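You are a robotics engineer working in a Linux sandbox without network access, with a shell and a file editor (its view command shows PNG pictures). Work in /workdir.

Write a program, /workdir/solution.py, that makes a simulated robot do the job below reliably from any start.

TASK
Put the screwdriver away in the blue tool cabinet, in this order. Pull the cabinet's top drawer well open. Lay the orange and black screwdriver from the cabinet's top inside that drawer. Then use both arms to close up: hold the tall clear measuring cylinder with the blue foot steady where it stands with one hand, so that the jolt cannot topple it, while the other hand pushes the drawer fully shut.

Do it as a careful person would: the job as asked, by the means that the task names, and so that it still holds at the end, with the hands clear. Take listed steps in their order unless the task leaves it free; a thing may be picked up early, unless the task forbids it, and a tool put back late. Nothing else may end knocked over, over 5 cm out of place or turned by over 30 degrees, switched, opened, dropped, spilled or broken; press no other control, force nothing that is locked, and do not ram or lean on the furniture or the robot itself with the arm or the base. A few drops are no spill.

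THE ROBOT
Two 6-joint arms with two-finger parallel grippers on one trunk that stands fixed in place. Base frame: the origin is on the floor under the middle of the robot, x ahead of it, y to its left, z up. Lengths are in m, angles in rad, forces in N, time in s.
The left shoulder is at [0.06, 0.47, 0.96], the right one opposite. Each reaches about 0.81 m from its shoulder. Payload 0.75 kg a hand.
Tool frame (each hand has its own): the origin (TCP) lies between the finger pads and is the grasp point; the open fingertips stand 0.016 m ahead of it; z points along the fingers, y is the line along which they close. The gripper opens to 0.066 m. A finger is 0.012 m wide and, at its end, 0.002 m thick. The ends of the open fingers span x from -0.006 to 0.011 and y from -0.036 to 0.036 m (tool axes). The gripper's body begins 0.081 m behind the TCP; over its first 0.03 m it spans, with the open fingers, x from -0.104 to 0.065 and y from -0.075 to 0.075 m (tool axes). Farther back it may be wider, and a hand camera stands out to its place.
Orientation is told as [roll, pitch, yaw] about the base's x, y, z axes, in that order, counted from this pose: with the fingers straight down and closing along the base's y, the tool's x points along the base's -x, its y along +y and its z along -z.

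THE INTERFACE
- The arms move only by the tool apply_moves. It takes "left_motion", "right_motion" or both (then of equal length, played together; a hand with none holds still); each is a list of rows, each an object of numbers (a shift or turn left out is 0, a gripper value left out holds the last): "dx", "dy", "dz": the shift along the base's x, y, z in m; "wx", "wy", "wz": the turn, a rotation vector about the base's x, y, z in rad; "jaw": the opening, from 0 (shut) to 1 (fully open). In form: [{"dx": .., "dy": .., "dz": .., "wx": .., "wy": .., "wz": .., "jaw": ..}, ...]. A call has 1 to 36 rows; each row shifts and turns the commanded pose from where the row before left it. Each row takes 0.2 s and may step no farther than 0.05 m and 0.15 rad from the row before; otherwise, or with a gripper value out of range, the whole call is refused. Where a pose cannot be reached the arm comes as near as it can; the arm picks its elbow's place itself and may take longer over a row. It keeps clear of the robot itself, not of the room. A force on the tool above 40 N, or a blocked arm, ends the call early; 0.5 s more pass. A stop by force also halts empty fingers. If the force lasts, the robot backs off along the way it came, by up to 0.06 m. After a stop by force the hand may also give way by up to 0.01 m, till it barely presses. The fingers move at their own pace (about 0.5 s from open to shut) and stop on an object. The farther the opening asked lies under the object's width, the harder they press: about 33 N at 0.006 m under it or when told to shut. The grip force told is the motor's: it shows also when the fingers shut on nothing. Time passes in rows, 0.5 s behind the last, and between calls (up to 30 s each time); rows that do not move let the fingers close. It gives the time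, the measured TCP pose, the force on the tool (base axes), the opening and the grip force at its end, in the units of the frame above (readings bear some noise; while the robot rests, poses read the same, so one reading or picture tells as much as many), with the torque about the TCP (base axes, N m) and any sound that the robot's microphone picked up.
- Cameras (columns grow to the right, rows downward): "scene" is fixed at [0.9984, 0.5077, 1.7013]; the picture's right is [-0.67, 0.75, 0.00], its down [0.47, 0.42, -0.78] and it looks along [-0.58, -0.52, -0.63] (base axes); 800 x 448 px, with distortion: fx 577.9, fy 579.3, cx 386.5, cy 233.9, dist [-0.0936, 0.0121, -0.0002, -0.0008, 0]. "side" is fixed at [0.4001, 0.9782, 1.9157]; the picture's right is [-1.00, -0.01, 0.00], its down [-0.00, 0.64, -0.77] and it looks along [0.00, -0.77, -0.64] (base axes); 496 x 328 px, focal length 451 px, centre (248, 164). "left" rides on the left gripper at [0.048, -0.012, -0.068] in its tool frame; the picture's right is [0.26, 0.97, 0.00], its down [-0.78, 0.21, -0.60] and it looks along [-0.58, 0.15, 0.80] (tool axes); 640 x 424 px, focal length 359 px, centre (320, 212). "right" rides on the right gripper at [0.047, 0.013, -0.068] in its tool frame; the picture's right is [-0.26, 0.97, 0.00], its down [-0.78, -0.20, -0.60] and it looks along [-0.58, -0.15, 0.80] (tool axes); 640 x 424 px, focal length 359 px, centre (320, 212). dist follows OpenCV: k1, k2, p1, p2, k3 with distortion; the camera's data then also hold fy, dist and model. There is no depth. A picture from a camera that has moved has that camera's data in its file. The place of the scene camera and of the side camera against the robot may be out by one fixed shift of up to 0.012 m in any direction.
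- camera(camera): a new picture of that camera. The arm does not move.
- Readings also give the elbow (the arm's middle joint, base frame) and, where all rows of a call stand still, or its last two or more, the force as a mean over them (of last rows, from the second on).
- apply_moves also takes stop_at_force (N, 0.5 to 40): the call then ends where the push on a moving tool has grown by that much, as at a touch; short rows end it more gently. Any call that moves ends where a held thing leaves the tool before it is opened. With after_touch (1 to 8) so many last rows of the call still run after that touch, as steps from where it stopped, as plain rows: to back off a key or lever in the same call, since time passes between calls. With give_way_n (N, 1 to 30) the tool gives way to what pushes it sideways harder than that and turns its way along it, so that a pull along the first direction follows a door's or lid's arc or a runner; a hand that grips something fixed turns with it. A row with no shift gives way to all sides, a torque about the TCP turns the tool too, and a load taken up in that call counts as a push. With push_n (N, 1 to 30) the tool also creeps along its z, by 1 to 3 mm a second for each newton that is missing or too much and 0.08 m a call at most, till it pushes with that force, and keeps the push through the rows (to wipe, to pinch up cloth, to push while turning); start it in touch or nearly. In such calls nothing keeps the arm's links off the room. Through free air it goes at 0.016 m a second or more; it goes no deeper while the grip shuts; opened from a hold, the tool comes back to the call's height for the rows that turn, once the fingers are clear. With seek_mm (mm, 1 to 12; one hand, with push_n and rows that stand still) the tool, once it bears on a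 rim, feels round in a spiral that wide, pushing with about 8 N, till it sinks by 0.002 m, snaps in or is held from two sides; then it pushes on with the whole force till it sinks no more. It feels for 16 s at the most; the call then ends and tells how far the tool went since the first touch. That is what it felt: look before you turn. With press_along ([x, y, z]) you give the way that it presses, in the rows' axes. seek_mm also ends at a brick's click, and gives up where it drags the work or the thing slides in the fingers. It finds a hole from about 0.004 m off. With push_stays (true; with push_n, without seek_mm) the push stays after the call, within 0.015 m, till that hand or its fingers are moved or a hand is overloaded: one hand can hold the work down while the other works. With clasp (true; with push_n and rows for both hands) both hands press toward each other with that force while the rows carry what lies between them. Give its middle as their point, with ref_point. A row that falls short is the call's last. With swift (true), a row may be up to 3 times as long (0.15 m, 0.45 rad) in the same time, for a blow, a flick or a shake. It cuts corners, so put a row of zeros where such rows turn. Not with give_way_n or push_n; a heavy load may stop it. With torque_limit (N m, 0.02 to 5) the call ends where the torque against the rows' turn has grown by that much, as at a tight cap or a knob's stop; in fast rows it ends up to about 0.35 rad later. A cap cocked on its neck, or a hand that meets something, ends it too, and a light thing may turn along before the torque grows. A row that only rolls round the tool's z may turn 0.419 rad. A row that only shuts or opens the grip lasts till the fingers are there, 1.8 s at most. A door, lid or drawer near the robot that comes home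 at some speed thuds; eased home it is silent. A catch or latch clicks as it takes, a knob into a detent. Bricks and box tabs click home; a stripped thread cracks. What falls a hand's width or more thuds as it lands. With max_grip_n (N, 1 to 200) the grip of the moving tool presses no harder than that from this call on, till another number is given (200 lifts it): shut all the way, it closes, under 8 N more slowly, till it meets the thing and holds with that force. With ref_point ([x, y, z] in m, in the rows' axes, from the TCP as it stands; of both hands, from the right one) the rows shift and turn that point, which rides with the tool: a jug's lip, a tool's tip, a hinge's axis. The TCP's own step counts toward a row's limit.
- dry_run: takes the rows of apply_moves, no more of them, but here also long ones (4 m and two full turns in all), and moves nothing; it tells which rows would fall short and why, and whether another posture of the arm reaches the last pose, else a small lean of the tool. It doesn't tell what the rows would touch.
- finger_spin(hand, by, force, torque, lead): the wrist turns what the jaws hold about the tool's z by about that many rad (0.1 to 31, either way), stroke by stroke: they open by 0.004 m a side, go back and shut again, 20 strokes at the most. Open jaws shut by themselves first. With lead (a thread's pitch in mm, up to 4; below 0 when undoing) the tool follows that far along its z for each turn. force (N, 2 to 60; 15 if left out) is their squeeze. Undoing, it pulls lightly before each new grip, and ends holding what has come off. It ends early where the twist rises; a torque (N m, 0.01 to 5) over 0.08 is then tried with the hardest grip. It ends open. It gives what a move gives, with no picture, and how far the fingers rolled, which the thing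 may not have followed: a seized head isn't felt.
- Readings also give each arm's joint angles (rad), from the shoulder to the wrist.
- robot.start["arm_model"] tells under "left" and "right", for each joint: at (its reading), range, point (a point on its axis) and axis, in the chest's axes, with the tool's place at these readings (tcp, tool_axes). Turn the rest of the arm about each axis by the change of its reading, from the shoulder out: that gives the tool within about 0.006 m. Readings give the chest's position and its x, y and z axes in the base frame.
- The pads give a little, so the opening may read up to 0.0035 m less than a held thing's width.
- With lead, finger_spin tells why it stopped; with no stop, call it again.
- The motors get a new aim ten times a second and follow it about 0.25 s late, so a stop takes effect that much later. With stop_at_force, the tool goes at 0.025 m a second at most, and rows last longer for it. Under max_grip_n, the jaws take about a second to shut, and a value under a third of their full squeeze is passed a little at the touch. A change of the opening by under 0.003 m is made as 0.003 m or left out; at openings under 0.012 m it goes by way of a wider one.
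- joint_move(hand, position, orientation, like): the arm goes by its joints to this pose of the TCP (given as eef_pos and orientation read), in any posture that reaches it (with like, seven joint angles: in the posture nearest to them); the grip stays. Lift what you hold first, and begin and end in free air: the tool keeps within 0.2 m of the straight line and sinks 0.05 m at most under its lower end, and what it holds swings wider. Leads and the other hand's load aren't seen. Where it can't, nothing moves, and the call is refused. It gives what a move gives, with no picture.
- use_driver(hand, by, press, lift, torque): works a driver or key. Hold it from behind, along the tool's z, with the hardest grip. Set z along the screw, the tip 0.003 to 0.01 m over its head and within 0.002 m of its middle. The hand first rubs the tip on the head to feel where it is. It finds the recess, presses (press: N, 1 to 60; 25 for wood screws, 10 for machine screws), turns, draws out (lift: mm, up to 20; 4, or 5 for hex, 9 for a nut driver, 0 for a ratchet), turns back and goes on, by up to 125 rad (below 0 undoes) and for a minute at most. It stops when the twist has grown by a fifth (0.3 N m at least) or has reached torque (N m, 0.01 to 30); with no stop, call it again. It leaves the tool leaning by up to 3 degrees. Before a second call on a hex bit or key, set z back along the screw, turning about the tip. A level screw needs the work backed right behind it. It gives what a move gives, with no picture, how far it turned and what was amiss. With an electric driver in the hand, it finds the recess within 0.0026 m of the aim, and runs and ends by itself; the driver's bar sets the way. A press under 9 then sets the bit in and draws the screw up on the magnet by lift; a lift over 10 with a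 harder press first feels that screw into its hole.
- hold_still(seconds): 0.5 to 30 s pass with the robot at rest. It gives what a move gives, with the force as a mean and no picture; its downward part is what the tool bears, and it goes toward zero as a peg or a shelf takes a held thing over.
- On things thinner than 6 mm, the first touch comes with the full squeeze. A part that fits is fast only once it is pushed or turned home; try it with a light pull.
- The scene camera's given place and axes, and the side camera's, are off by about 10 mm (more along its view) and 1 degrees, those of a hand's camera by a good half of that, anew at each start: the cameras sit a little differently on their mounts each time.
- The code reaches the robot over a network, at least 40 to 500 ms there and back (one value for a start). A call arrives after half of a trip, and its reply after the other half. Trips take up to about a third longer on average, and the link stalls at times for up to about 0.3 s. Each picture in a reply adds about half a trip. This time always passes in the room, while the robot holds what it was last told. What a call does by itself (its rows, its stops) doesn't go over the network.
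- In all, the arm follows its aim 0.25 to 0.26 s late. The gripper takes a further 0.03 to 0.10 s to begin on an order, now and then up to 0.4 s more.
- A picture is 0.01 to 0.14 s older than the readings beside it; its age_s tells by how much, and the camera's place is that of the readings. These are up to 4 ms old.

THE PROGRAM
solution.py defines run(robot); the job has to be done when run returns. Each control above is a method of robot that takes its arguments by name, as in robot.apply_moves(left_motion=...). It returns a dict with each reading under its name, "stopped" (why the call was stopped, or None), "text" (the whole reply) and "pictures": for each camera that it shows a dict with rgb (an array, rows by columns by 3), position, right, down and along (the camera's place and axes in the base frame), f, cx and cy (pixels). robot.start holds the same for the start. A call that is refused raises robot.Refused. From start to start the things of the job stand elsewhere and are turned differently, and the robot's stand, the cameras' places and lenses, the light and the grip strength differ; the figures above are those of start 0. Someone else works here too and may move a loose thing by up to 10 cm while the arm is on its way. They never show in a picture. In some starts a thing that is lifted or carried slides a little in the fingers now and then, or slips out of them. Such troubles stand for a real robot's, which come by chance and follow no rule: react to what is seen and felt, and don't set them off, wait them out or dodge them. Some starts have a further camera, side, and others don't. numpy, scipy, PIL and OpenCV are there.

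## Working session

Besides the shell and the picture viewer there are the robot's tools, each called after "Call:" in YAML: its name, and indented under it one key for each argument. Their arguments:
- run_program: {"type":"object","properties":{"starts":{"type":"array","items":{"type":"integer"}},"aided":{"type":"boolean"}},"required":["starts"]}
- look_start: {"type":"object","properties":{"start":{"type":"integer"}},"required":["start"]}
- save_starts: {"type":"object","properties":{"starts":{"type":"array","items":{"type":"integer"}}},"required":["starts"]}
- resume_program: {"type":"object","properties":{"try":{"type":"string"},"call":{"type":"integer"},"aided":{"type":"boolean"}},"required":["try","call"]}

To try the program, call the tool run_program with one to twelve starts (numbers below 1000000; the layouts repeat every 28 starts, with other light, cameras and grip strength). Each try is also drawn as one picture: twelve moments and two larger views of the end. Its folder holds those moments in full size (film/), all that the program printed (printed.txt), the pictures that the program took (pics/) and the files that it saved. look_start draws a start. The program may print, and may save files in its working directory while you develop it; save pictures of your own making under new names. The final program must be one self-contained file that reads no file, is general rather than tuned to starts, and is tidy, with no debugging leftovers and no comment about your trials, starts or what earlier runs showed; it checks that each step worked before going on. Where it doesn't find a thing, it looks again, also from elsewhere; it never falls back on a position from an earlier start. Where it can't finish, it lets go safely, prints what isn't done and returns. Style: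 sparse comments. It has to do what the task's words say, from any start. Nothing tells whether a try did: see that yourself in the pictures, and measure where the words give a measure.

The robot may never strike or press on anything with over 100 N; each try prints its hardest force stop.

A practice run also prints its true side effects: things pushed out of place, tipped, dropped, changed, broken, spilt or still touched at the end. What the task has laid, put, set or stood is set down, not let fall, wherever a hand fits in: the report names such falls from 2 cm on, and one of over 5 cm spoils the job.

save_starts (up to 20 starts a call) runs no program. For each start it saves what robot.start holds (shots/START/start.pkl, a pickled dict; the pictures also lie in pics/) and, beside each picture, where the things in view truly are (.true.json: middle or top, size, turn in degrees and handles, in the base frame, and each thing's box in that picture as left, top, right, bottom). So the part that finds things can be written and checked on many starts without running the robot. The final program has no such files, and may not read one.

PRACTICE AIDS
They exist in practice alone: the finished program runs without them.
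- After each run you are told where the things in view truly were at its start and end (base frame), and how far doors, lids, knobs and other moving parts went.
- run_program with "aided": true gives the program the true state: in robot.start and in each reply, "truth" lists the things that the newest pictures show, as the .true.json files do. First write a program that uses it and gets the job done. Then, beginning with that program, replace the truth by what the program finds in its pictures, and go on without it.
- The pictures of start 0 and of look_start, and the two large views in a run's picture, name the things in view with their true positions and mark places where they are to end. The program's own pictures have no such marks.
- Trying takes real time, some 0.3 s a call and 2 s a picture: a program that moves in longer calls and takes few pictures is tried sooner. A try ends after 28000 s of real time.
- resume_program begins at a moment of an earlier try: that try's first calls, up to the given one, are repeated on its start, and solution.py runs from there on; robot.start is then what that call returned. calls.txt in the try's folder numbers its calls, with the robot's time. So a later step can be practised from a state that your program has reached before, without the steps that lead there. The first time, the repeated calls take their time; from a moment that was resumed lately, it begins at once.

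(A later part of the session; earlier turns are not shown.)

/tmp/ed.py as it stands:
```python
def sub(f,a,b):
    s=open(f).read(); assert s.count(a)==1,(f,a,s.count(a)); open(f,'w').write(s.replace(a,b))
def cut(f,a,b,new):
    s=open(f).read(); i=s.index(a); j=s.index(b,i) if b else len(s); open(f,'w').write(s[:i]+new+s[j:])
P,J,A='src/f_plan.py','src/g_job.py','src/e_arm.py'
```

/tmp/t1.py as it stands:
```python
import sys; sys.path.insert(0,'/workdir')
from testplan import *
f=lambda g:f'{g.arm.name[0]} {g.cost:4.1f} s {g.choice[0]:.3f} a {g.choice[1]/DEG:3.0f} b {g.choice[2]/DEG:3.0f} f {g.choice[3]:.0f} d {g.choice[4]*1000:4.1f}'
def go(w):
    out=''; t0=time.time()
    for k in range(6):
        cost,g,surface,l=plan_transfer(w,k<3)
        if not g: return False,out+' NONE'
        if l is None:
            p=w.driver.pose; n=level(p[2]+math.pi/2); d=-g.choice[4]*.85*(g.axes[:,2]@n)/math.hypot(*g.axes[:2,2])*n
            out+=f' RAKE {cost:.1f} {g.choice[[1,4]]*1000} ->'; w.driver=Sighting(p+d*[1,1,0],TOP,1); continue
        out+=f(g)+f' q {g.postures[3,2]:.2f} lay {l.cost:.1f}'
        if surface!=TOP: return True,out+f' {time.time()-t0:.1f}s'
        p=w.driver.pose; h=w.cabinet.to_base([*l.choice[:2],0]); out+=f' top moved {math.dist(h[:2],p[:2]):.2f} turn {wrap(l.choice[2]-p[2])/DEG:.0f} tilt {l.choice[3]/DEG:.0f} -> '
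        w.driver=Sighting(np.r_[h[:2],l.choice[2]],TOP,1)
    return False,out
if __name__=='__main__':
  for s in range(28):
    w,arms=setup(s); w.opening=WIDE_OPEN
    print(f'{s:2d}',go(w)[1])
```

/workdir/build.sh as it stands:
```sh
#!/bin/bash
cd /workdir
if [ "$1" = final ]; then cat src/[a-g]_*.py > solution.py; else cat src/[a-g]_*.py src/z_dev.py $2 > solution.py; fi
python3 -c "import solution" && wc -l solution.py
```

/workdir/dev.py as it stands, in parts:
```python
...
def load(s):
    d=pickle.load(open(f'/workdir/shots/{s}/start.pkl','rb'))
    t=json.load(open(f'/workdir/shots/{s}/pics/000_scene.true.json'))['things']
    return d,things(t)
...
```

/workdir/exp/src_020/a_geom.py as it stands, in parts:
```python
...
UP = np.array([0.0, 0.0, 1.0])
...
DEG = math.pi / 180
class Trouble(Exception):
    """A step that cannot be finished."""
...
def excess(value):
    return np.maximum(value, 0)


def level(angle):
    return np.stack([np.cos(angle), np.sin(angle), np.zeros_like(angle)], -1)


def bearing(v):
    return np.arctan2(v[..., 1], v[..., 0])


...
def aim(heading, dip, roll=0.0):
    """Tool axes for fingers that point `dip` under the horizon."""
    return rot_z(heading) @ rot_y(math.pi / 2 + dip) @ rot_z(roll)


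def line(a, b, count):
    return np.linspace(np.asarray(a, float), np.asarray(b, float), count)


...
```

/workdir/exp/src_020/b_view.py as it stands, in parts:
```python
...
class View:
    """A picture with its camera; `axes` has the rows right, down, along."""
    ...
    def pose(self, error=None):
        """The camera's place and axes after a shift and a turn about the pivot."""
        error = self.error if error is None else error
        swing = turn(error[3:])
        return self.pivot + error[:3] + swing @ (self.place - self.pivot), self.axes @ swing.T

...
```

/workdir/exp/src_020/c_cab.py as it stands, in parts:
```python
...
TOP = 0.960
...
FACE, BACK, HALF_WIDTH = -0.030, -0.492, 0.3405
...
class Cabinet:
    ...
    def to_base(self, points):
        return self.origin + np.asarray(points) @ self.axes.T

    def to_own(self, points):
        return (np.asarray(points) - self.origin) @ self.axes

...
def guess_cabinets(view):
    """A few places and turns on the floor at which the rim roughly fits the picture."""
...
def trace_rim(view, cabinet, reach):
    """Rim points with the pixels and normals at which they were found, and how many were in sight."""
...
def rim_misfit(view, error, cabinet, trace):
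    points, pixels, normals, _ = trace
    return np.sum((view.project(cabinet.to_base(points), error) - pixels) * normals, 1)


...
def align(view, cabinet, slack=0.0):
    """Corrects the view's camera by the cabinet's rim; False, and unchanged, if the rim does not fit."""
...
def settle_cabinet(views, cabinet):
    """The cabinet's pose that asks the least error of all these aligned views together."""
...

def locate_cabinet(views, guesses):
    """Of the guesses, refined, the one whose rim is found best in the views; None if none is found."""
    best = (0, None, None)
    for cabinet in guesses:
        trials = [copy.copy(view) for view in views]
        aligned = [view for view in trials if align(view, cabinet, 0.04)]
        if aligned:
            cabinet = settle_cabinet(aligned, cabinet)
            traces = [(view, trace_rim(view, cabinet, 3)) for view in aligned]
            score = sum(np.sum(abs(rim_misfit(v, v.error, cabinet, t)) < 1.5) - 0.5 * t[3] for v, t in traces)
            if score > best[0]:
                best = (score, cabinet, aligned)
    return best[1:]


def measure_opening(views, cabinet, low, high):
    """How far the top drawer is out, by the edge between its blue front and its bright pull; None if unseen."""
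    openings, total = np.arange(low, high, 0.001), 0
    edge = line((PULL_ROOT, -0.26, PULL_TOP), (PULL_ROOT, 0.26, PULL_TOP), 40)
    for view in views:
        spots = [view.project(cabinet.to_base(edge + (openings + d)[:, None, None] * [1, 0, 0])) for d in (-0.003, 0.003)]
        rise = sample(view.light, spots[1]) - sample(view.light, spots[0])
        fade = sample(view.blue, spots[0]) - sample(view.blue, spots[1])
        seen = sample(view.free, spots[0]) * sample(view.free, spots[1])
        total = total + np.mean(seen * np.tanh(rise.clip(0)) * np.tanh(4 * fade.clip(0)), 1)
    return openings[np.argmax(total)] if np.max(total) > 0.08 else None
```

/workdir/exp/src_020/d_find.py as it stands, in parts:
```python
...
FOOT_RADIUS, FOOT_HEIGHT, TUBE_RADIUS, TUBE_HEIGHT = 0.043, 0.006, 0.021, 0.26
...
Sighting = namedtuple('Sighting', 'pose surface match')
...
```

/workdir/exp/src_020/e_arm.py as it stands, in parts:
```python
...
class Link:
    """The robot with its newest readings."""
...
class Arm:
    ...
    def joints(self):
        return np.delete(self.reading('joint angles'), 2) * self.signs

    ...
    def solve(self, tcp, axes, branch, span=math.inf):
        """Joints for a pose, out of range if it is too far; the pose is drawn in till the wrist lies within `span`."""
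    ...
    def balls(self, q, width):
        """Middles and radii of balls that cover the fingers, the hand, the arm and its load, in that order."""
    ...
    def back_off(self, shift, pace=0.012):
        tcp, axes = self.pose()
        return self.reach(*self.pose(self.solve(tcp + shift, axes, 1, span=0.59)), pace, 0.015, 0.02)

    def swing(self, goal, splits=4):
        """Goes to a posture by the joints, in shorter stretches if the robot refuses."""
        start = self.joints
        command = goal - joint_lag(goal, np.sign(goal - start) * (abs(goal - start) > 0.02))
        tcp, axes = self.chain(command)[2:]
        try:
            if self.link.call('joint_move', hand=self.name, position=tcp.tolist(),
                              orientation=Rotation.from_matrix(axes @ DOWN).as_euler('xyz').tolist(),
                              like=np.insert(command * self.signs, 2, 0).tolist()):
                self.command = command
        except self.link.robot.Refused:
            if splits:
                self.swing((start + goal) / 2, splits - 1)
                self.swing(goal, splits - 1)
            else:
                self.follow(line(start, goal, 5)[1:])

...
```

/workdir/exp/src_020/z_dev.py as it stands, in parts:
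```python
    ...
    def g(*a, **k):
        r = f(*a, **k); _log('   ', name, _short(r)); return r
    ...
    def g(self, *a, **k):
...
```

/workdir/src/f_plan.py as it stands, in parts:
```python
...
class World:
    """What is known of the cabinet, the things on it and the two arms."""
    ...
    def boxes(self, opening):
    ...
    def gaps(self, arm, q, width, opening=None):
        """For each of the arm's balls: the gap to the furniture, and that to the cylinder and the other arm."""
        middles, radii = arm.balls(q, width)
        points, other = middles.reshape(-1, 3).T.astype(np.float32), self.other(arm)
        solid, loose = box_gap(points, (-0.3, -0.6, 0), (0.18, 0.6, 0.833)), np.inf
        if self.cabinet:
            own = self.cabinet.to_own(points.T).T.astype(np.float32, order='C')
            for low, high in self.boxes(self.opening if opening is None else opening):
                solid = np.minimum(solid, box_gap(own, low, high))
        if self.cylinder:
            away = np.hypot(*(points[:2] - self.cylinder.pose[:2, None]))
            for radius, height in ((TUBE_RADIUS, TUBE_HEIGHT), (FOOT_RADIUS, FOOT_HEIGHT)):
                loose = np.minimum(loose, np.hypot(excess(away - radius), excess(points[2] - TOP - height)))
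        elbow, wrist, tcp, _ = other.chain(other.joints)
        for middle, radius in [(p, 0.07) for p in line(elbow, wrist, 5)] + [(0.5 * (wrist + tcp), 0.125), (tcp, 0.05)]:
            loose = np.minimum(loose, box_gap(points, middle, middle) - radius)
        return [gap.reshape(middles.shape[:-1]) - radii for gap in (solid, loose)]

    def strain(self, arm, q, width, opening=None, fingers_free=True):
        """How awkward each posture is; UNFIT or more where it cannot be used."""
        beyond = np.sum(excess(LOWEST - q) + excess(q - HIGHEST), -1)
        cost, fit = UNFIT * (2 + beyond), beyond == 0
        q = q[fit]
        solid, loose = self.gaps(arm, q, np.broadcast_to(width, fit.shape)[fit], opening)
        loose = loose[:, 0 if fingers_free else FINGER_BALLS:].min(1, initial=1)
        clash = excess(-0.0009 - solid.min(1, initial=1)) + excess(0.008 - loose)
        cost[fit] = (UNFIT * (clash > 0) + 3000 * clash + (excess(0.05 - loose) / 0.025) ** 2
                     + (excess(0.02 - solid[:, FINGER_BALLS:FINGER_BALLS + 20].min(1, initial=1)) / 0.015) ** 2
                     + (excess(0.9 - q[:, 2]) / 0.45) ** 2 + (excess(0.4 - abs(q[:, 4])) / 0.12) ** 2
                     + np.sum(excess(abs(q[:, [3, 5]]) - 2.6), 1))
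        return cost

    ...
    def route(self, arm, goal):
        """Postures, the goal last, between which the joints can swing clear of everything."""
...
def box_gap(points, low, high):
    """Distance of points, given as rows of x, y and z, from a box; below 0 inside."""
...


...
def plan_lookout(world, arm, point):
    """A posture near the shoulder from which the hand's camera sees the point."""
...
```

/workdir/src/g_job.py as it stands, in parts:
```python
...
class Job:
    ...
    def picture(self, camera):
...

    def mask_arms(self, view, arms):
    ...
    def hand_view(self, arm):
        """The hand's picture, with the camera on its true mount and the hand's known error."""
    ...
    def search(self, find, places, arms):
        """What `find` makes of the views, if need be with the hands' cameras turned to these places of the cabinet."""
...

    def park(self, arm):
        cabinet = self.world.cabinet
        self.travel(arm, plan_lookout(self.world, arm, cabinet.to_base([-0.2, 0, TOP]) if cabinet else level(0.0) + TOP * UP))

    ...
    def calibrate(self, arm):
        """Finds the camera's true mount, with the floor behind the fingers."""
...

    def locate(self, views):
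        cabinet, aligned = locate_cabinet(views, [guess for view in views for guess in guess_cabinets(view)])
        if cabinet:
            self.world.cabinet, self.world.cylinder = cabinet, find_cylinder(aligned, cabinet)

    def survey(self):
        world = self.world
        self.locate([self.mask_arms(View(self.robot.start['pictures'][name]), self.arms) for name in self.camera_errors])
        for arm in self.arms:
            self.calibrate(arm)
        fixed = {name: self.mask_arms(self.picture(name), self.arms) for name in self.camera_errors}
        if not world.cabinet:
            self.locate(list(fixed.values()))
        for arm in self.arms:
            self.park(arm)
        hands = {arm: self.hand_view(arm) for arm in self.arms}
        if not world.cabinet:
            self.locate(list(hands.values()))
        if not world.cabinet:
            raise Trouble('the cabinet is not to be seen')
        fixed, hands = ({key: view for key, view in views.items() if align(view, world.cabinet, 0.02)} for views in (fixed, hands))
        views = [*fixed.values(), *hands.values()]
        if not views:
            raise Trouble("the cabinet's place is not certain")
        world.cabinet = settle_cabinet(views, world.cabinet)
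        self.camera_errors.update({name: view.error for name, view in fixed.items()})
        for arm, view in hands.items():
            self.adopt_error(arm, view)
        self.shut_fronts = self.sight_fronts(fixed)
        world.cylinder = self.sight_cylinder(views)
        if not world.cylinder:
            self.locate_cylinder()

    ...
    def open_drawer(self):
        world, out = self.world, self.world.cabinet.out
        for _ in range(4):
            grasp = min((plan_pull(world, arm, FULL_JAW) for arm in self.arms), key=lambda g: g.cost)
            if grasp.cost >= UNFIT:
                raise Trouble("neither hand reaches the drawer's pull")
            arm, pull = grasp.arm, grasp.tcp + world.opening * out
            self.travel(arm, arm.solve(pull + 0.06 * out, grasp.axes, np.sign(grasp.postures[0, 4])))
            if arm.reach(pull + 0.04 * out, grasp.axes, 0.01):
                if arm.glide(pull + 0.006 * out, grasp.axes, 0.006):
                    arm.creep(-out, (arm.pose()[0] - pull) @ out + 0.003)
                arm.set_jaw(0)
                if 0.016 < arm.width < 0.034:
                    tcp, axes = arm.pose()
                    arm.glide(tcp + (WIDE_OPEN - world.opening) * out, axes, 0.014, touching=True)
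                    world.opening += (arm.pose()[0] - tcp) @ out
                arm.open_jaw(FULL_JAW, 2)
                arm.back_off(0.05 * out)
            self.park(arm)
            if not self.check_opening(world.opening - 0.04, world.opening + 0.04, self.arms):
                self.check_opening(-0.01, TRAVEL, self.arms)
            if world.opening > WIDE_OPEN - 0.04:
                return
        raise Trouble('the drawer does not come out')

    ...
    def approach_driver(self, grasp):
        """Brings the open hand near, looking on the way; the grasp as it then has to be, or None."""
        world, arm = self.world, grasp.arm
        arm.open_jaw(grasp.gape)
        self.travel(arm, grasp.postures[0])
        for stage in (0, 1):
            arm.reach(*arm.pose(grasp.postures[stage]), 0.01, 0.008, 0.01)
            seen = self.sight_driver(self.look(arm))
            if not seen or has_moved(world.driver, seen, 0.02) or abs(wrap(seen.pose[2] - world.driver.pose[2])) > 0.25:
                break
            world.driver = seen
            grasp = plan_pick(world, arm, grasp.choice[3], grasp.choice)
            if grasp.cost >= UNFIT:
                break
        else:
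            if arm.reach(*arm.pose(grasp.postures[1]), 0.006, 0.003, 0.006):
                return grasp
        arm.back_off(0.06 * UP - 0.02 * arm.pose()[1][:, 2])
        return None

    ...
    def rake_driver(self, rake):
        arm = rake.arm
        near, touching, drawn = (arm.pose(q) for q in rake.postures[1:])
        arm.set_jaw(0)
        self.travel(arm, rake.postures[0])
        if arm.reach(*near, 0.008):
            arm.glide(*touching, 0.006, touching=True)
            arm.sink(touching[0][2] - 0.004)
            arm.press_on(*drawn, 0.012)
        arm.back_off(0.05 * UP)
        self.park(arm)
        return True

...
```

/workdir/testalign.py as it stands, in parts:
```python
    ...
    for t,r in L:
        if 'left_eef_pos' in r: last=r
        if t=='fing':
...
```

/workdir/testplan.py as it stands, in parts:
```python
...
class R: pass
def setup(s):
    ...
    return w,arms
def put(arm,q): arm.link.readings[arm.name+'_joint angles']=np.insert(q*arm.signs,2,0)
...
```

```bash
cd /workdir && cat /tmp/rv.py | head -30; cat > /tmp/t31.py <<'EOF'
import sys; sys.path.insert(0,'/workdir'); sys.path.insert(0,'/tmp')
from t1 import *
import re
d='runs/021_start233'
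rec,cab=pickle.load(open(d+'/rec.pkl','rb'))
w,arms=setup(233%28); w.opening=.308; w.cabinet=Cabinet(*cab)
r=arms[1]; r.offsets=np.r_[np.array([-1.1,-0.1,-0.1,1.6,-0.7,3.6])*DEG,0,0,0]
for cy in ([.598,-.153],[.590,-.146]):
  w.cylinder=Sighting(np.r_[cy,0],TOP,1); prev=None
  for c in rec:
    if c[0]=='call' and 85<=c[1]<=96:
        for a in arms: a.link.readings[a.name+'_joint angles']=c[4][a.name+'_joint angles']
        q=r.joints; g=w.gaps(r,q,0)[1]
        path=w.gaps(r,line(prev if prev is not None else q,q,12),0)[1]
        print(c[1],q,'gap',round(g.min()*1000,1),'ball',g.argmin(),'path',round(path.min()*1000,1),np.unravel_index(path.argmin(),path.shape)); prev=q
EOF
python3 /tmp/t31.py
```

```text
import sys,pickle,glob,re; sys.path.insert(0,'/workdir')
exec(''.join(open(f).read() for f in sorted(glob.glob('/workdir/src/[a-f]_*.py'))))
np.set_printoptions(precision=3,suppress=True,linewidth=200)
def views(run):
    rec,c=pickle.load(open(run+'/rec.pkl','rb')); files=sorted(f for f in glob.glob(run+'/pics/*.png') if not f.split('/')[-1].startswith('000'))
    out={}
    for r,f in zip([r for r in rec if r[0]=='view'],files):
        out[r[1]['tag']]=(r,f)
    def get(tag):
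        r,f=out[tag]; bgr=cv2.imread(f)
        v=View(dict(rgb=bgr[...,::-1],position=[0,0,0],right=[1,0,0],down=[0,1,0],along=[0,0,1],f=1,cx=0,cy=0)); v.__dict__.update(r[1]); v.bgr=bgr; v.file=f
        v.free=(cv2.imdecode(r[2],0)>127).astype(np.float32); return v
    return list(out),get,Cabinet(*c)
def draw(v,cab,pose=None,surface=TOP,cyl=None):
    im=v.bgr.copy(); im[v.free<.5]//=2
    for p in v.project(cab.to_base(rim_ring(0,RIM_TOP,40))): cv2.circle(im,(int(p[0]),int(p[1])),1,(0,255,0),-1)
    if pose is not None:
        pts=posed(np.array([pose]),DRIVER_BALLS[:,:3],surface+AXIS_HEIGHT)[0]
        for p in v.project(pts): cv2.circle(im,(int(p[0]),int(p[1])),2,(0,255,255),-1)
    if cyl is not None:
        for h,r in ((.003,FOOT_RADIUS),(.14,TUBE_RADIUS),(.26,TUBE_RADIUS)):
            for p in v.project(np.r_[cyl[:2],TOP+h]+r*level(np.arange(24)*15*DEG)): cv2.circle(im,(int(p[0]),int(p[1])),1,(0,0,255),-1)
    return im
85 [ 0.58 -0.19  1.12  0.    1.66  0.  ] gap 249.4 ball 5 path 249.4 (np.int64(0), np.int64(5))
86 [ 0.66  0.28  0.94  0.37  1.19 -0.32] gap 86.0 ball 16 path 86.0 (np.int64(11), np.int64(16))
87 [ 0.72  0.45  0.89  0.53  0.99 -0.5 ] gap 63.9 ball 16 path 62.4 (np.int64(8), np.int64(16))
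88 [ 0.63  0.75  0.75  0.59  0.7  -0.78] gap 7.0 ball 16 path 7.0 (np.int64(11), np.int64(16))
89 [ 0.67  1.04  0.45  0.71  0.58 -0.85] gap 18.5 ball 20 path 7.0 (np.int64(0), np.int64(16))
90 [ 0.67  1.06  0.47  0.76  0.55 -0.92] gap 17.5 ball 20 path 17.5 (np.int64(11), np.int64(20))
91 [ 0.67  1.07  0.45  0.75  0.56 -0.91] gap 18.3 ball 20 path 17.5 (np.int64(0), np.int64(20))
92 [ 0.65  0.91  0.56  0.38  0.88 -0.6 ] gap 16.0 ball 15 path 16.0 (np.int64(11), np.int64(15))
93 [ 0.65  0.77  0.65  0.36  0.93 -0.58] gap 2.7 ball 16 path 2.7 (np.int64(11), np.int64(16))
94 [ 0.69  0.54  0.79  0.39  1.11 -0.36] gap 39.1 ball 16 path 2.7 (np.int64(0), np.int64(16))
95 [ 0.66  0.02  1.04  0.    1.53 -0.14] gap 170.9 ball 5 path 39.1 (np.int64(0), np.int64(16))
96 [ 0.6  -0.17  1.12 -0.04  1.68 -0.06] gap 246.0 ball 5 path 170.9 (np.int64(0), np.int64(5))
85 [ 0.58 -0.19  1.12  0.    1.66  0.  ] gap 245.7 ball 5 path 245.7 (np.int64(0), np.int64(5))
86 [ 0.66  0.28  0.94  0.37  1.19 -0.32] gap 80.1 ball 16 path 80.1 (np.int64(11), np.int64(16))
87 [ 0.72  0.45  0.89  0.53  0.99 -0.5 ] gap 53.7 ball 16 path 52.6 (np.int64(9), np.int64(16))
88 [ 0.63  0.75  0.75  0.59  0.7  -0.78] gap 1.9 ball 16 path 1.5 (np.int64(10), np.int64(16))
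89 [ 0.67  1.04  0.45  0.71  0.58 -0.85] gap 8.1 ball 20 path 1.9 (np.int64(0), np.int64(16))
90 [ 0.67  1.06  0.47  0.76  0.55 -0.92] gap 7.0 ball 20 path 7.0 (np.int64(11), np.int64(20))
91 [ 0.67  1.07  0.45  0.75  0.56 -0.91] gap 7.8 ball 20 path 7.0 (np.int64(0), np.int64(20))
92 [ 0.65  0.91  0.56  0.38  0.88 -0.6 ] gap 5.5 ball 15 path 5.5 (np.int64(11), np.int64(15))
93 [ 0.65  0.77  0.65  0.36  0.93 -0.58] gap -4.3 ball 16 path -4.3 (np.int64(11), np.int64(16))
94 [ 0.69  0.54  0.79  0.39  1.11 -0.36] gap 28.9 ball 16 path -4.8 (np.int64(1), np.int64(16))
95 [ 0.66  0.02  1.04  0.    1.53 -0.14] gap 165.2 ball 5 path 28.9 (np.int64(0), np.int64(16))
96 [ 0.6  -0.17  1.12 -0.04  1.68 -0.06] gap 242.4 ball 5 path 165.2 (np.int64(0), np.int64(5))
```

```bash
cd /workdir && ls runs/021_start233 && cat > /tmp/t32.py <<'EOF'
import sys; sys.path.insert(0,'/workdir'); sys.path.insert(0,'/tmp')
from t1 import *
import re,os
vec=lambda s:np.array(s.split(),float)
rows=[]; est=[]
for d in sorted(glob.glob('runs/0*')):
    if int(d[5:8])<int(sys.argv[1]) or not os.path.exists(d+'/rec.pkl'): continue
    rec,cab=pickle.load(open(d+'/rec.pkl','rb')); s=int(d.split('start')[1])
    if not cab: continue
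    w,arms=setup(s%28); w.cabinet=Cabinet(*cab); true=w.cylinder.pose[:2].copy()
    phase={}; st=[]; off={}; hand=False
    for l in open(d+'/log.txt'):
        if l.startswith('>> '): st.append(l.split()[1])
        elif l.startswith('<< ') and st: st.pop()
        m=re.match(r' *(\d+) t',l)
        if m: phase[int(m[1])]=st[-1] if st else '-'; hand=False
        m=re.search(r'error \d+_(\w+) .* off \[(.*?)\] \[(.*?)\]',l)
        if m: off[m[1]]=np.r_[vec(m[2])*DEG,vec(m[3])/1000]; hand=True
        m=re.search(r'find_cylinder \[(.*?)\].* m (\S+)',l)
        if m: est.append((st[-1] if st else '-',hand,float(m[2]),math.dist(vec(m[1]),true),d))
    for a in arms: a.offsets=off.get(a.name,np.zeros(9))
    prev={}; worst=(1,)
    for c in rec:
        if c[0]!='call': continue
        ph=phase.get(c[1],'?')
        if ph=='hold_cylinder': break
        for a in arms:
            a.link.readings[a.name+'_joint angles']=c[4][a.name+'_joint angles']; q=a.joints
            mid,rad=a.balls(line(prev.get(a,q),q,8),c[4][a.name+'_width']); prev[a]=q
            away=np.hypot(*(mid[...,:2]-true).transpose(2,0,1))
            g=np.minimum(*[np.hypot(excess(away-r),excess(mid[...,2]-TOP-h)) for r,h in ((TUBE_RADIUS,TUBE_HEIGHT),(FOOT_RADIUS,FOOT_HEIGHT))])-rad
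            worst=min(worst,(g.min(),c[1],c[2][:5],ph,a.name,int(g.min(0).argmin())))
    rows.append((worst,d,s%28))
for w_,d,l in sorted(rows)[:16]: print(f'{w_[0]*1000:.0f}',w_[1:],d,l)
print(len(rows))
import collections
G=collections.defaultdict(list)
for ph,hand,m,e,d in est: G[ph,hand].append(e*1000)
for k,v in G.items(): print(k,len(v),np.percentile(v,[50,90,99,100]).round(1))
EOF
python3 /tmp/t32.py 14
```

```text
calls.txt
film
film.png
log.txt
pics
printed.txt
rec.pkl
solution.py
-1 (93, 'apply', 'rake_driver', 'right', 16) runs/021_start233 9
14 (21, 'apply', 'rake_driver', 'right', 16) runs/018_start166 26
19 (76, 'apply', 'pick_driver', 'right', 7) runs/020_start224 0
21 (3, 'joint', 'survey', 'right', 12) runs/021_start254 2
24 (56, 'apply', 'pick_driver', 'right', 12) runs/015_start150 10
26 (48, 'apply', 'pick_driver', 'right', 10) runs/017_start190 22
31 (62, 'apply', 'pick_driver', 'right', 16) runs/015_start136 24
33 (56, 'apply', 'pick_driver', 'right', 16) runs/016_start175 7
36 (43, 'apply', 'rake_driver', 'right', 16) runs/019_start222 26
36 (55, 'apply', 'pick_driver', 'right', 10) runs/016_start152 12
38 (3, 'joint', 'survey', 'right', 12) runs/019_start206 10
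38 (48, 'apply', 'pick_driver', 'right', 5) runs/017_start193 25
39 (67, 'apply', 'pick_driver', 'right', 16) runs/019_start220 24
42 (48, 'apply', 'pick_driver', 'right', 16) runs/017_start189 21
50 (42, 'apply', 'approach_driver', 'right', 16) runs/016_start173 5
50 (4, 'joint', 'survey', 'right', 4) runs/020_start236 12
47
('survey', False) 46 [13.5 20.  26.5 27.3]
('survey', True) 47 [ 4.2  8.9 10.4 10.8]
('open_drawer', False) 47 [ 5.1  9.1 11.7 11.7]
('-', False) 191 [ 5.  10.  13.7 14.3]
('approach_driver', True) 110 [ 5.4  9.4 12.3 14.1]
('-', True) 42 [ 6.   9.2 11.9 12.1]
('close_up', False) 159 [ 5.4  9.5 13.4 13.4]
('hold_cylinder', True) 184 [ 4.2  8.5 11.4 11.4]
('approach_driver', False) 62 [ 5.   8.9 13.  13.4]
```

```bash
cd /workdir && sed -e 's/w.cabinet=Cabinet(\*cab); true=w.cylinder.pose\[:2\].copy()/own=w.cabinet.to_own([*w.cylinder.pose[:2],0]); w.cabinet=Cabinet(*cab); true=w.cabinet.to_base(own)[:2]/' /tmp/t32.py > /tmp/t33.py && cat >> /tmp/t33.py <<'EOF'
for lo,hi in ((0,.8),(.8,1.2),(1.2,1.6),(1.6,2.2),(2.2,4)):
  for hand in (False,True):
    v=[e*1000 for ph,h,m,e,d in est if lo<=m<hi and h==hand and ph!='survey' and '021_start233' not in d]
    if v: print(lo,hi,hand,len(v),np.percentile(v,[50,90,100]).round(1))
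EOF
python3 /tmp/t33.py 14; head -8 runs/021_start254/log.txt | cut -c1-150; python3 -c "
import pickle; rec,c=pickle.load(open('runs/021_start254/rec.pkl','rb'))
print([ (r[1],r[4]['right_eef_pos']) for r in rec if r[0]=='call'][:4])"
```

```text
4 (93, 'apply', 'rake_driver', 'right', 16) runs/021_start233 9
6 (21, 'apply', 'rake_driver', 'right', 16) runs/018_start166 26
18 (76, 'apply', 'pick_driver', 'right', 7) runs/020_start224 0
21 (3, 'joint', 'survey', 'right', 12) runs/021_start254 2
27 (48, 'apply', 'pick_driver', 'right', 10) runs/017_start190 22
29 (56, 'apply', 'pick_driver', 'right', 12) runs/015_start150 10
31 (43, 'apply', 'rake_driver', 'right', 16) runs/019_start222 26
31 (62, 'apply', 'pick_driver', 'right', 16) runs/015_start136 24
34 (55, 'apply', 'pick_driver', 'right', 10) runs/016_start152 12
36 (56, 'apply', 'pick_driver', 'right', 16) runs/016_start175 7
39 (67, 'apply', 'pick_driver', 'right', 16) runs/019_start220 24
41 (3, 'joint', 'survey', 'right', 12) runs/019_start206 10
41 (48, 'apply', 'pick_driver', 'right', 5) runs/017_start193 25
46 (48, 'apply', 'pick_driver', 'right', 16) runs/017_start189 21
48 (42, 'apply', 'approach_driver', 'right', 16) runs/016_start173 5
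52 (56, 'apply', 'pick_driver', 'right', 10) runs/021_start264 12
47
('survey', False) 46 [10.8 21.5 24.6 25.1]
('survey', True) 47 [1.8 2.7 3.4 3.6]
('open_drawer', False) 47 [1.8 3.1 5.5 5.6]
('-', False) 191 [ 2.   4.2 12.9 13.8]
('approach_driver', True) 110 [ 2.5  4.8  9.8 15. ]
('-', True) 42 [ 2.4  4.5 11.3 11.7]
('close_up', False) 159 [ 1.8  4.2 12.8 12.8]
('hold_cylinder', True) 184 [2.6 5.1 9.7 9.7]
('approach_driver', False) 62 [ 2.1  3.8 11.4 12.8]
0 0.8 False 151 [ 2.1  3.7 10.4]
0 0.8 True 61 [2.9 4.7 7.8]
0.8 1.2 False 97 [2.3 5.3 6.7]
0.8 1.2 True 42 [2.  4.7 5.4]
1.2 1.6 False 200 [1.4 2.8 4.4]
1.2 1.6 True 66 [2.1 3.1 5.1]
1.6 2.2 True 99 [2.6 3.9 6.6]
2.2 4 True 55 [2.5 3.5 5.1]
>> survey
    find_cylinder None
  1 t   7.9 joint l n 0 [0.3217, 0.6535, 1.1597] F [14.4, 9.0, 8.4] w 0.0659 0.1 
    calibrate_mount True
  3 t  12.4 joint r n 0 [0.1684, -0.7701, 1.1556] F [1.8, -2.9, -5.3] w 0.0659 0.0 
    calibrate_mount True
  7 t  16.5 joint l n 0 [0.3244, 0.2466, 1.2649] F [1.1, -0.1, -8.4] w 0.0659 0.1 
  8 t  19.6 joint r n 0 [0.3307, -0.2663, 1.2627] F [1.0, 0.0, -8.3] w 0.0659 0.1 
[(1, [0.2736, -0.0975, 1.162]), (3, [0.1684, -0.7701, 1.1556]), (7, [0.1685, -0.7701, 1.157]), (8, [0.3307, -0.2663, 1.2627])]
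```

```bash
cd /workdir && python3 - <<'EOF'
exec(open('/tmp/ed.py').read())
sub(P,'''        solid, loose = box_gap(points, (-0.3, -0.6, 0), (0.18, 0.6, 0.833)), np.inf
        if self.cabinet:
            own = self.cabinet.to_own(points.T).T.astype(np.float32, order='C')
            for low, high in self.boxes(self.opening if opening is None else opening):
                solid = np.minimum(solid, box_gap(own, low, high))
        if self.cylinder:
            away = np.hypot(*(points[:2] - self.cylinder.pose[:2, None]))
            for radius, height in ((TUBE_RADIUS, TUBE_HEIGHT), (FOOT_RADIUS, FOOT_HEIGHT)):
                loose = np.minimum(loose, np.hypot(excess(away - radius), excess(points[2] - TOP - height)))
''','''        solid = box_gap(points, (-0.3, -0.6, 0), (0.18, 0.6, 0.833))
        if self.cabinet:
            own = self.cabinet.to_own(points.T).T.astype(np.float32, order='C')
            for low, high in self.boxes(self.opening if opening is None else opening):
                solid = np.minimum(solid, box_gap(own, low, high))
        if self.cylinder:
            away = np.hypot(*(points[:2] - self.cylinder.pose[:2, None]))
            loose = np.minimum(*(np.hypot(excess(away - radius), excess(points[2] - TOP - height))
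                                 for radius, height in ((TUBE_RADIUS, TUBE_HEIGHT), (FOOT_RADIUS, FOOT_HEIGHT))))
        elif self.cabinet:  # until the cylinder is seen, it may stand anywhere
            loose = box_gap(own, (BACK, -HALF_WIDTH, 0), (FACE, HALF_WIDTH, TOP + TUBE_HEIGHT))
        else:
            loose = box_gap(points, (0.42, -1, 0), (1.5, 1, TOP + TUBE_HEIGHT))
''')
sub(P,'''+ 3000 * clash + (excess(0.05 - loose) / 0.025) ** 2
''','''+ 3000 * clash
                     + (excess(0.05 - loose) / 0.025) ** 2 + (excess(0.028 - loose) / 0.005) ** 2
''')
C='src/c_cab.py'
cut(C,'def locate_cabinet','def measure_opening','''def locate_cabinet(views):
    """Of the views' guesses, refined, the one whose rim is found best; None if none is found."""
    best = (0, None)
    for cabinet in [guess for view in views for guess in guess_cabinets(view)]:
        trials = [copy.copy(view) for view in views]
        aligned = [view for view in trials if align(view, cabinet, 0.04)]
        if aligned:
            cabinet = settle_cabinet(aligned, cabinet)
            traces = [(view, trace_rim(view, cabinet, 3)) for view in aligned]
            score = sum(np.sum(abs(rim_misfit(v, v.error, cabinet, t)) < 1.5) - 0.5 * t[3] for v, t in traces)
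            if score > best[0]:
                best = (score, cabinet)
    return best[1]


''')
cut(J,'    def locate(self, views):','        if not world.cabinet:\n            raise Trouble(\'the cabinet is not to be seen','''    def survey(self):
        world, pictures = self.world, self.robot.start['pictures']
        world.cabinet = locate_cabinet([self.mask_arms(View(pictures[name]), self.arms) for name in self.camera_errors])
        for arm in self.arms:
            self.calibrate(arm)
        fixed = {name: self.mask_arms(self.picture(name), self.arms) for name in self.camera_errors}
        world.cabinet = world.cabinet or locate_cabinet(fixed.values())
        for arm in self.arms:
            self.park(arm)
        hands = {arm: self.hand_view(arm) for arm in self.arms}
        world.cabinet = world.cabinet or locate_cabinet(hands.values())
''')
sub(J,'''    def park(self, arm):''','''    def retreat(self, arm, shift, pace=0.012):
        """Backs off, swerving where the arm would pass close to the cylinder."""
        tcp, axes = arm.pose()
        shifts = shift + np.outer([0, 0.01, -0.01, 0.02, -0.02], level(arm.joints[0] + math.pi / 2))
        paths = line(np.tile(arm.joints, (5, 1)), arm.solve(tcp + shifts, axes, 1, span=0.59), 4)[1:]
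        room = self.world.gaps(arm, paths, arm.width)[1].min(2)
        arm.back_off(shifts[np.argmax(np.minimum(room, 0.03).sum(0))], pace)

    def park(self, arm):''')
sub(J,"arm.back_off(0.06 * UP - 0.02 * arm.pose()[1][:, 2])","self.retreat(arm, 0.06 * UP - 0.02 * arm.pose()[1][:, 2])")
sub(J,'''        tcp, axes = arm.pose()
        arm.back_off(0.03 * UP - 0.02 * axes[:, 2], 0.008)
        arm.back_off(max(TOP + 0.06 - arm.pose()[0][2], 0.02) * UP, 0.02)
''','''        self.retreat(arm, 0.03 * UP - 0.02 * arm.pose()[1][:, 2], 0.008)
        self.retreat(arm, max(TOP + 0.06 - arm.pose()[0][2], 0.02) * UP, 0.02)
''')
sub(J,"arm.back_off(0.05 * UP)","self.retreat(arm, 0.05 * UP)")
EOF
cat > /tmp/t34.py <<'EOF'
import sys; sys.path.insert(0,'/workdir'); sys.path.insert(0,'/tmp')
from t1 import *
for s in range(28):
  out=f'{s:2d}'
  for mode in ('cab','none'):
    d,T=dev.load(s); h,a,u=dev.cab(T); r=R(); r.start=d; link=Link(r); arms=link.arms
    true=World(arms); true.cabinet=Cabinet(*h[:2],bearing(a)); true.cylinder=Sighting(np.r_[T['cy']['centre'][:2],0],TOP,1)
    w=World(arms); w.cabinet=true.cabinet if mode=='cab' else None
    for step in (0,1):
      for arm in arms:
        heading=(35 if arm.side>0 else -70)*DEG
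        goal=arm.solve(arm.shoulder+.32*level(heading)+.2*UP,aim(heading,95*DEG),1) if step==0 else plan_lookout(w,arm,w.cabinet.to_base([-.2,0,TOP]) if w.cabinet else level(0.)+TOP*UP)
        try:
            legs=w.route(arm,goal); g=1
            for q in legs: g=min(g,np.minimum(*true.gaps(arm,line(arm.joints,q,20),.066)).min()); put(arm,q)
            out+=f' {len(legs)}:{g*1000:3.0f}'
            if step: out+=f'({(arm.pose()[0][2]-(0 if mode=="none" else 0)):.2f})'
        except Trouble as e: out+=' TROUBLE'; put(arm,goal)
    out+=' |'
  print(out)
EOF
python3 /tmp/t34.py
```

```text
 0 1:221 1:228 1:228(1.28) 1:228(1.27) | 3:221 1:228 3:228(1.28) 3:228(1.28) |
 1 1:228 3:173 1:228(1.28) 3:203(1.26) | 3:228 3:214 3:228(1.28) 3:191(1.28) |
 2 1:225 1:173 1:228(1.27) 1:138(1.26) | 3:225 3:173 3:228(1.28) 3:116(1.28) |
 3 1:196 1:228 1:228(1.28) 3:228(1.26) | 3:196 1:228 3:228(1.28) 3:228(1.28) |
 4 1: 34 3:212 1:228(1.27) 1:228(1.26) | 3: 34 3:212 3:228(1.28) 3:228(1.28) |
 5 1: 68 3:201 1:228(1.28) 3:228(1.26) | 3: 68 3:200 3:228(1.28) 3:213(1.28) |
 6 1: 62 3:203 1:228(1.28) 3:200(1.26) | 3: 62 3:184 3:228(1.28) 3:192(1.28) |
 7 1:220 1:228 1:228(1.27) 1:213(1.27) | 3:220 3:228 3:228(1.28) 3:194(1.28) |
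 8 1: 76 3:149 1:228(1.27) 1:193(1.26) | 3: 76 3:167 3:228(1.28) 3:169(1.28) |
 9 1:224 1:228 1:228(1.27) 1:228(1.27) | 3:224 3:228 3:228(1.28) 3:220(1.28) |
10 1:210 1:228 1:228(1.28) 3:137(1.26) | 3:210 1:228 3:228(1.28) 3:116(1.28) |
11 1: 69 3:201 1:228(1.28) 3:228(1.26) | 3: 69 3:200 3:228(1.28) 3:228(1.28) |
12 1: 15 3: 83 1:228(1.27) 1:139(1.26) | 3: 15 3:131 3:228(1.28) 3:114(1.28) |
13 1:228 1:228 1:228(1.28) 3:228(1.26) | 3:228 1:228 3:228(1.28) 3:228(1.28) |
14 1: 34 3:215 1:228(1.27) 1:228(1.26) | 3: 34 3:212 3:228(1.28) 3:228(1.28) |
15 1:219 1:228 1:228(1.28) 1:228(1.27) | 3:219 1:228 3:228(1.28) 3:228(1.28) |
16 1:226 1:228 1:228(1.26) 1:194(1.27) | 3:226 3:228 3:228(1.28) 3:175(1.28) |
17 1:226 1:228 1:228(1.27) 1:228(1.26) | 3:226 3:228 3:228(1.28) 3:228(1.28) |
18 1:221 1:228 1:228(1.27) 1:228(1.26) | 3:221 3:228 3:228(1.28) 3:228(1.28) |
19 1:103 3:201 1:228(1.28) 3:222(1.26) | 3:103 3:201 3:228(1.28) 3:204(1.28) |
20 1:228 3:220 1:228(1.28) 3:228(1.26) | 3:228 3:215 3:228(1.28) 3:228(1.28) |
21 1:  9 3:194 1:228(1.28) 3:185(1.26) | 3:  9 3:181 3:228(1.28) 3:165(1.28) |
22 1: 71 3:166 1:228(1.28) 3:151(1.26) | 3: 71 3:130 3:228(1.28) 3:135(1.28) |
23 1: 54 3:204 1:228(1.28) 3:228(1.26) | 3: 54 3:202 3:228(1.28) 3:228(1.28) |
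24 1:215 1:228 1:228(1.27) 1:223(1.26) | 3:215 1:228 3:228(1.28) 3:197(1.28) |
25 1: 19 3:209 1:228(1.27) 1:228(1.26) | 3: 19 3:185 3:228(1.28) 3:227(1.28) |
26 1: 34 3:197 1:228(1.27) 1:228(1.27) | 3: 34 3:211 3:228(1.28) 3:228(1.28) |
27 1: 21 3:220 1:228(1.28) 3:228(1.26) | 3: 21 3:215 3:228(1.28) 3:228(1.28) |
```

```bash
cd /workdir && cat > /tmp/t35.py <<'EOF'
import sys; sys.path.insert(0,'/workdir'); sys.path.insert(0,'/tmp')
from t1 import *
import os
res=[]; seen=set(); rng=np.random.default_rng(1)
for d in sorted(glob.glob('runs/0*')):
    s=int(d.split('start')[1])
    if not os.path.exists(d+'/rec.pkl') or s in seen or '018' in d: continue
    rec,cab=pickle.load(open(d+'/rec.pkl','rb')); c=[r for r in rec if r[0]=='call']
    if not c or c[0][2]!='joint_move' or c[0][3]['hand']!='left': continue
    seen.add(s)
    for lay in (s%28,2,12):
        true,arms=setup(lay); arm=arms[1]
        for a in arms: a.link.readings[a.name+'_joint angles']=c[0][4][a.name+'_joint angles']
        w=World(arms); w.cabinet=Cabinet(*(true.cabinet.origin[:2]+rng.normal(size=2)*.015),true.cabinet.yaw)
        heading=-70*DEG; goal=arm.solve(arm.shoulder+.32*level(heading)+.2*UP,aim(heading,95*DEG),1); p0=arm.pose()[0]
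        g0=np.minimum(*true.gaps(arm,arm.joints[None],.066)).min(); gs=np.minimum(*true.gaps(arm,line(arm.joints,goal,30),.066)).min()
        try:
            legs=w.route(arm,goal); g=1
            for q in legs: g=min(g,np.minimum(*true.gaps(arm,line(arm.joints,q,20),.066)).min()); put(arm,q)
        except Trouble: g=-1; legs=[]
        res.append((round(g*1000),round(g0*1000),round(gs*1000),len(legs),s,lay,p0.round(2).tolist()))
for r in sorted(res)[:14]: print(r)
print(len(res), sorted(r[2] for r in res)[:12])
P=np.array([r[6] for r in res]); print(P.min(0),P.max(0))
for s in (4,12,21,25):
    d,T=dev.load(s); print(s,d['left_eef_pos'],d['right_eef_pos'])
EOF
python3 /tmp/t35.py
```

```text
(73, 160, 55, 3, 188, 2, [0.29, -0.21, 1.16])
(77, 185, 40, 3, 179, 12, [0.25, -0.14, 1.16])
(79, 180, 20, 3, 186, 12, [0.28, -0.09, 1.16])
(82, 164, 31, 3, 189, 2, [0.31, -0.17, 1.16])
(86, 143, 35, 3, 266, 12, [0.31, -0.18, 1.16])
(86, 185, 39, 3, 179, 2, [0.25, -0.14, 1.16])
(87, 161, 39, 3, 230, 2, [0.3, -0.19, 1.16])
(88, 161, 40, 3, 169, 2, [0.3, -0.19, 1.16])
(89, 142, 41, 3, 230, 12, [0.3, -0.19, 1.16])
(89, 160, 56, 3, 190, 2, [0.29, -0.21, 1.16])
(90, 142, 42, 3, 169, 12, [0.3, -0.19, 1.16])
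(94, 142, 51, 3, 191, 12, [0.29, -0.2, 1.16])
(94, 160, 49, 3, 191, 2, [0.29, -0.2, 1.16])
(95, 179, 20, 3, 142, 2, [0.27, -0.1, 1.16])
165 [19, 19, 20, 20, 20, 20, 20, 20, 20, 20, 20, 20]
[ 0.24 -0.67  1.15] [ 0.31 -0.09  1.16]
4 [0.2626, 0.1244, 1.1616] [0.2662, -0.116, 1.1627]
12 [0.2598, 0.1288, 1.1624] [0.2753, -0.0923, 1.1623]
21 [0.279, 0.0816, 1.1611] [0.2572, -0.1334, 1.1625]
25 [0.2649, 0.1193, 1.1627] [0.2697, -0.1074, 1.1615]
```

```bash
cd /workdir && ./build.sh && (python3 /tmp/t1.py | cut -c1-200 | awk '$3>2.5') ; cat /tmp/t16.py; nproc
```

```text
1567 solution.py
 2 r  3.7 s 0.075 a   6 b -39 f 3 d  5.2 q 0.76 lay 1.2 1.5s
 9 l  4.6 s 0.075 a   9 b  41 f 0 d  7.5 q 0.66 lay 0.2 1.7s
10 r  4.6 s 0.075 a -23 b -44 f 0 d  6.4 q 0.66 lay 0.3 2.4s
12 r  3.2 s 0.075 a  10 b -31 f 0 d  4.5 q 0.79 lay 1.1 2.3s
14 r  4.2 s 0.075 a  33 b -39 f 0 d  3.5 q 0.65 lay 0.7 1.3s
24 r  3.5 s 0.075 a  38 b  -2 f 3 d  8.0 q 0.68 lay 0.6 1.4s
26 r  4.0 s 0.075 a  -5 b -45 f 0 d  4.2 q 0.77 lay 1.6 1.5s
import sys; sys.path.insert(0,'/tmp'); sys.path.insert(0,'/workdir')
from t1 import *
r=np.random.default_rng(0); n=bad=shift=0
for s in range(28):
    w,arms=setup(s); w.opening=WIDE_OPEN; p=w.driver.pose.copy(); k=0; tries=0; row=[]
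    while k<6 and tries<500:
        tries+=1
        q=p+np.r_[r.uniform(.05,.1)*level(r.uniform(0,6.3))[:2],r.normal()*.05]
        pts=np.r_[q[:2],0]+np.linspace(BUTT,TIP,10)[:,None]*level(q[2]); o=w.cabinet.to_own(pts)
        if o[:,0].max()>FACE-.02 or abs(o[:,1]).max()>.31 or np.linalg.norm(pts[:,:2]-w.cylinder.pose[:2],axis=1).min()<.065: continue
        k+=1; n+=1; w.driver=Sighting(q,TOP,1); ok,out=go(w); shift+='top' in out
        d=min(math.dist(x[:2],a.shoulder[:2]) for a in arms for x in pts[1:5])
        row.append(f'{d:.3f}'+('X' if not ok else '')+'R'*out.count('RAKE')+'T'*out.count('top'))
        bad+=not ok
    pts=np.r_[p[:2],0]+np.linspace(BUTT,TIP,10)[:,None]*level(p[2])
    print(s,f'{min(math.dist(x[:2],a.shoulder[:2]) for a in arms for x in pts[1:5]):.3f} |',*row,flush=True)
print(n,bad,shift)
2
```

```bash
cd /workdir && timeout 570 python3 /tmp/t16.py > /tmp/t16.out; grep -E "X|R|T" /tmp/t16.out; tail -1 /tmp/t16.out
```

```text
2 0.695 | 0.714 0.647 0.615 0.631 0.597 0.767T
3 0.671 | 0.768RRR 0.739 0.705 0.765X 0.681 0.624
7 0.638 | 0.548 0.733 0.698 0.588 0.653T 0.697
9 0.709 | 0.743 0.692 0.740 0.696 0.787T 0.719
10 0.682 | 0.776RR 0.743R 0.753RR 0.633 0.755R 0.730T
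14 0.746 | 0.800T 0.676 0.785T 0.672 0.754 0.795T
26 0.697 | 0.763R 0.754 0.701 0.761R 0.770R 0.790X
168 2 7
```

```bash
cd /workdir && for d in runs/01[2-9]* runs/02*; do s=${d##*start}; n=$(grep -c "pick_driver False" $d/log.txt 2>/dev/null); l=$((s%28)); if [ "$l" = 9 ] || [ "$n" != 0 ]; then echo "$d lay $l fails $n"; grep -E "<< approach_driver [lr]|<< pick_driver|left the tool" $d/log.txt | cut -c1-130 | sed 's/^/     /'; fi; done 2>/dev/null | head -90
```

```text
runs/012_start115 lay 3 fails 1
     << approach_driver right cost 1.6 [-0.016 -0.638  0.21   3.142  0.005  0.036] tcp [ 0.616 -0.083  0.98 ]
     << pick_driver False
     << approach_driver right cost 1.6 [-0.02  -0.628  0.208  3.142  0.005  0.034] tcp [ 0.613 -0.086  0.98 ]
     << pick_driver True
runs/013_start136 lay 24 fails 1
     << approach_driver right cost 8.4 [ 0.115  0.855 -0.007  3.142  0.011  0.034] tcp [ 0.664 -0.058  0.977]
     << pick_driver False
     << approach_driver right cost 8.3 [ 0.112  0.858 -0.009  3.142  0.011  0.034] tcp [ 0.665 -0.058  0.977]
     << pick_driver True
     << approach_driver right cost 6.5 [0.137 0.669 0.032 0.    0.006 0.036] tcp [ 0.648 -0.105  0.973]
     << pick_driver True
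     << approach_driver right cost 0.5 [0.005 0.469 0.293 0.    0.004 0.036] tcp [ 0.599 -0.145  0.978]
     << pick_driver True
runs/014_start136 lay 24 fails 
runs/015_start149 lay 9 fails 0
     << approach_driver left cost 4.6 [0.075 0.151 0.722 0.    0.008 0.035] tcp [0.595 0.019 0.977]
     << pick_driver True
runs/015_start152 lay 12 fails 2
     << approach_driver right cost 4.0 [ 0.075  0.046 -0.79   0.     0.005  0.036] tcp [ 0.637 -0.064  0.974]
     << pick_driver False
     << approach_driver right cost 4.0 [ 0.075  0.035 -0.791  0.     0.005  0.035] tcp [ 0.636 -0.063  0.974]
     << pick_driver False
     << approach_driver right cost 4.0 [ 0.075  0.015 -0.787  0.     0.004  0.036] tcp [ 0.636 -0.064  0.974]
     << pick_driver True
runs/016_start152 lay 12 fails 1
     << approach_driver right cost 2.3 [ 0.016  0.589 -0.514  0.     0.008  0.036] tcp [ 0.639 -0.144  0.98 ]
      54 t  72.2 apply r n 5 [0.5816, -0.1891, 1.0115] F [-10.4, -9.4, -5.4] w 0.0 20.1 STOP stopped in row 5 (right hand): the held th
     << pick_driver False
     << approach_driver right cost 2.2 [ 0.044  0.595 -0.406  0.     0.006  0.035] tcp [ 0.587 -0.155  0.978]
     << pick_driver True
runs/016_start169 lay 1 fails 1
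     << approach_driver right cost 0.0 [ 0.005 -0.003  0.017  0.     0.004  0.036] tcp [ 0.467 -0.246  0.978]
     << pick_driver False
     << approach_driver right cost 0.5 [ 0.005 -0.054  0.315  0.     0.006  0.035] tcp [ 0.461 -0.244  0.98 ]
     << pick_driver True
runs/018_start166 lay 26 fails 1
     << approach_driver right cost 6.4 [ 0.075 -0.46  -0.837  0.     0.008  0.033] tcp [ 0.688 -0.076  0.976]
     << pick_driver False
     << approach_driver right cost 6.1 [-0.012  0.001 -0.874  0.     0.012  0.034] tcp [ 0.695 -0.157  0.983]
     << pick_driver True
     << approach_driver right cost 0.2 [ 0.005 -0.345  0.091  0.     0.004  0.036] tcp [ 0.545 -0.161  0.979]
     << pick_driver True
runs/019_start205 lay 9 fails 0
     << approach_driver left cost 4.5 [0.075 0.157 0.708 0.    0.007 0.033] tcp [0.596 0.025 0.977]
     << pick_driver True
runs/020_start233 lay 9 fails 0
     << approach_driver left cost 5.7 [0.075 0.221 0.761 0.    0.009 0.032] tcp [0.637 0.051 0.978]
     << pick_driver True
     << approach_driver left cost 1.4 [0.045 0.599 0.024 0.    0.005 0.033] tcp [0.544 0.064 0.869]
     << pick_driver True
      96 t 133.6 apply l n14 [0.5811, 0.1646, 0.9553] F [-2.2, 1.3, -1.5] w 0.0 20.4 STOP stopped in row 7 (left hand): the held thing 
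     << approach_driver left cost 0.5 [ 0.005  0.611 -0.092  0.     0.004  0.036] tcp [0.591 0.115 0.87 ]
     << pick_driver True
runs/021_start233 lay 9 fails 2
     << approach_driver left cost 4.6 [0.076 0.162 0.701 3.142 0.007 0.029] tcp [0.595 0.02  0.977]
      56 t  80.9 apply l n 6 [0.5418, 0.0683, 1.0025] F [0.0, 0.0, 1.1] w 0.0 20.1 STOP stopped in row 6 (left hand): the held thing le
     << pick_driver False
     << approach_driver left cost 6.1 [0.075 0.53  0.378 0.    0.01  0.018] tcp [0.569 0.026 0.98 ]
      77 t 110.7 apply l n 6 [0.5196, 0.0736, 1.0117] F [-1.0, 0.7, 0.8] w 0.0 19.2 STOP stopped in row 6 (left hand): the held thing l
     << pick_driver False
     << approach_driver right cost 3.9 [ 0.075  0.61  -0.024  3.142  0.008  0.028] tcp [ 0.543 -0.03   0.978]
     << pick_driver True
     << approach_driver right cost 0.5 [0.013 0.545 0.05  3.142 0.005 0.035] tcp [ 0.421 -0.019  0.87 ]
     << pick_driver True
```

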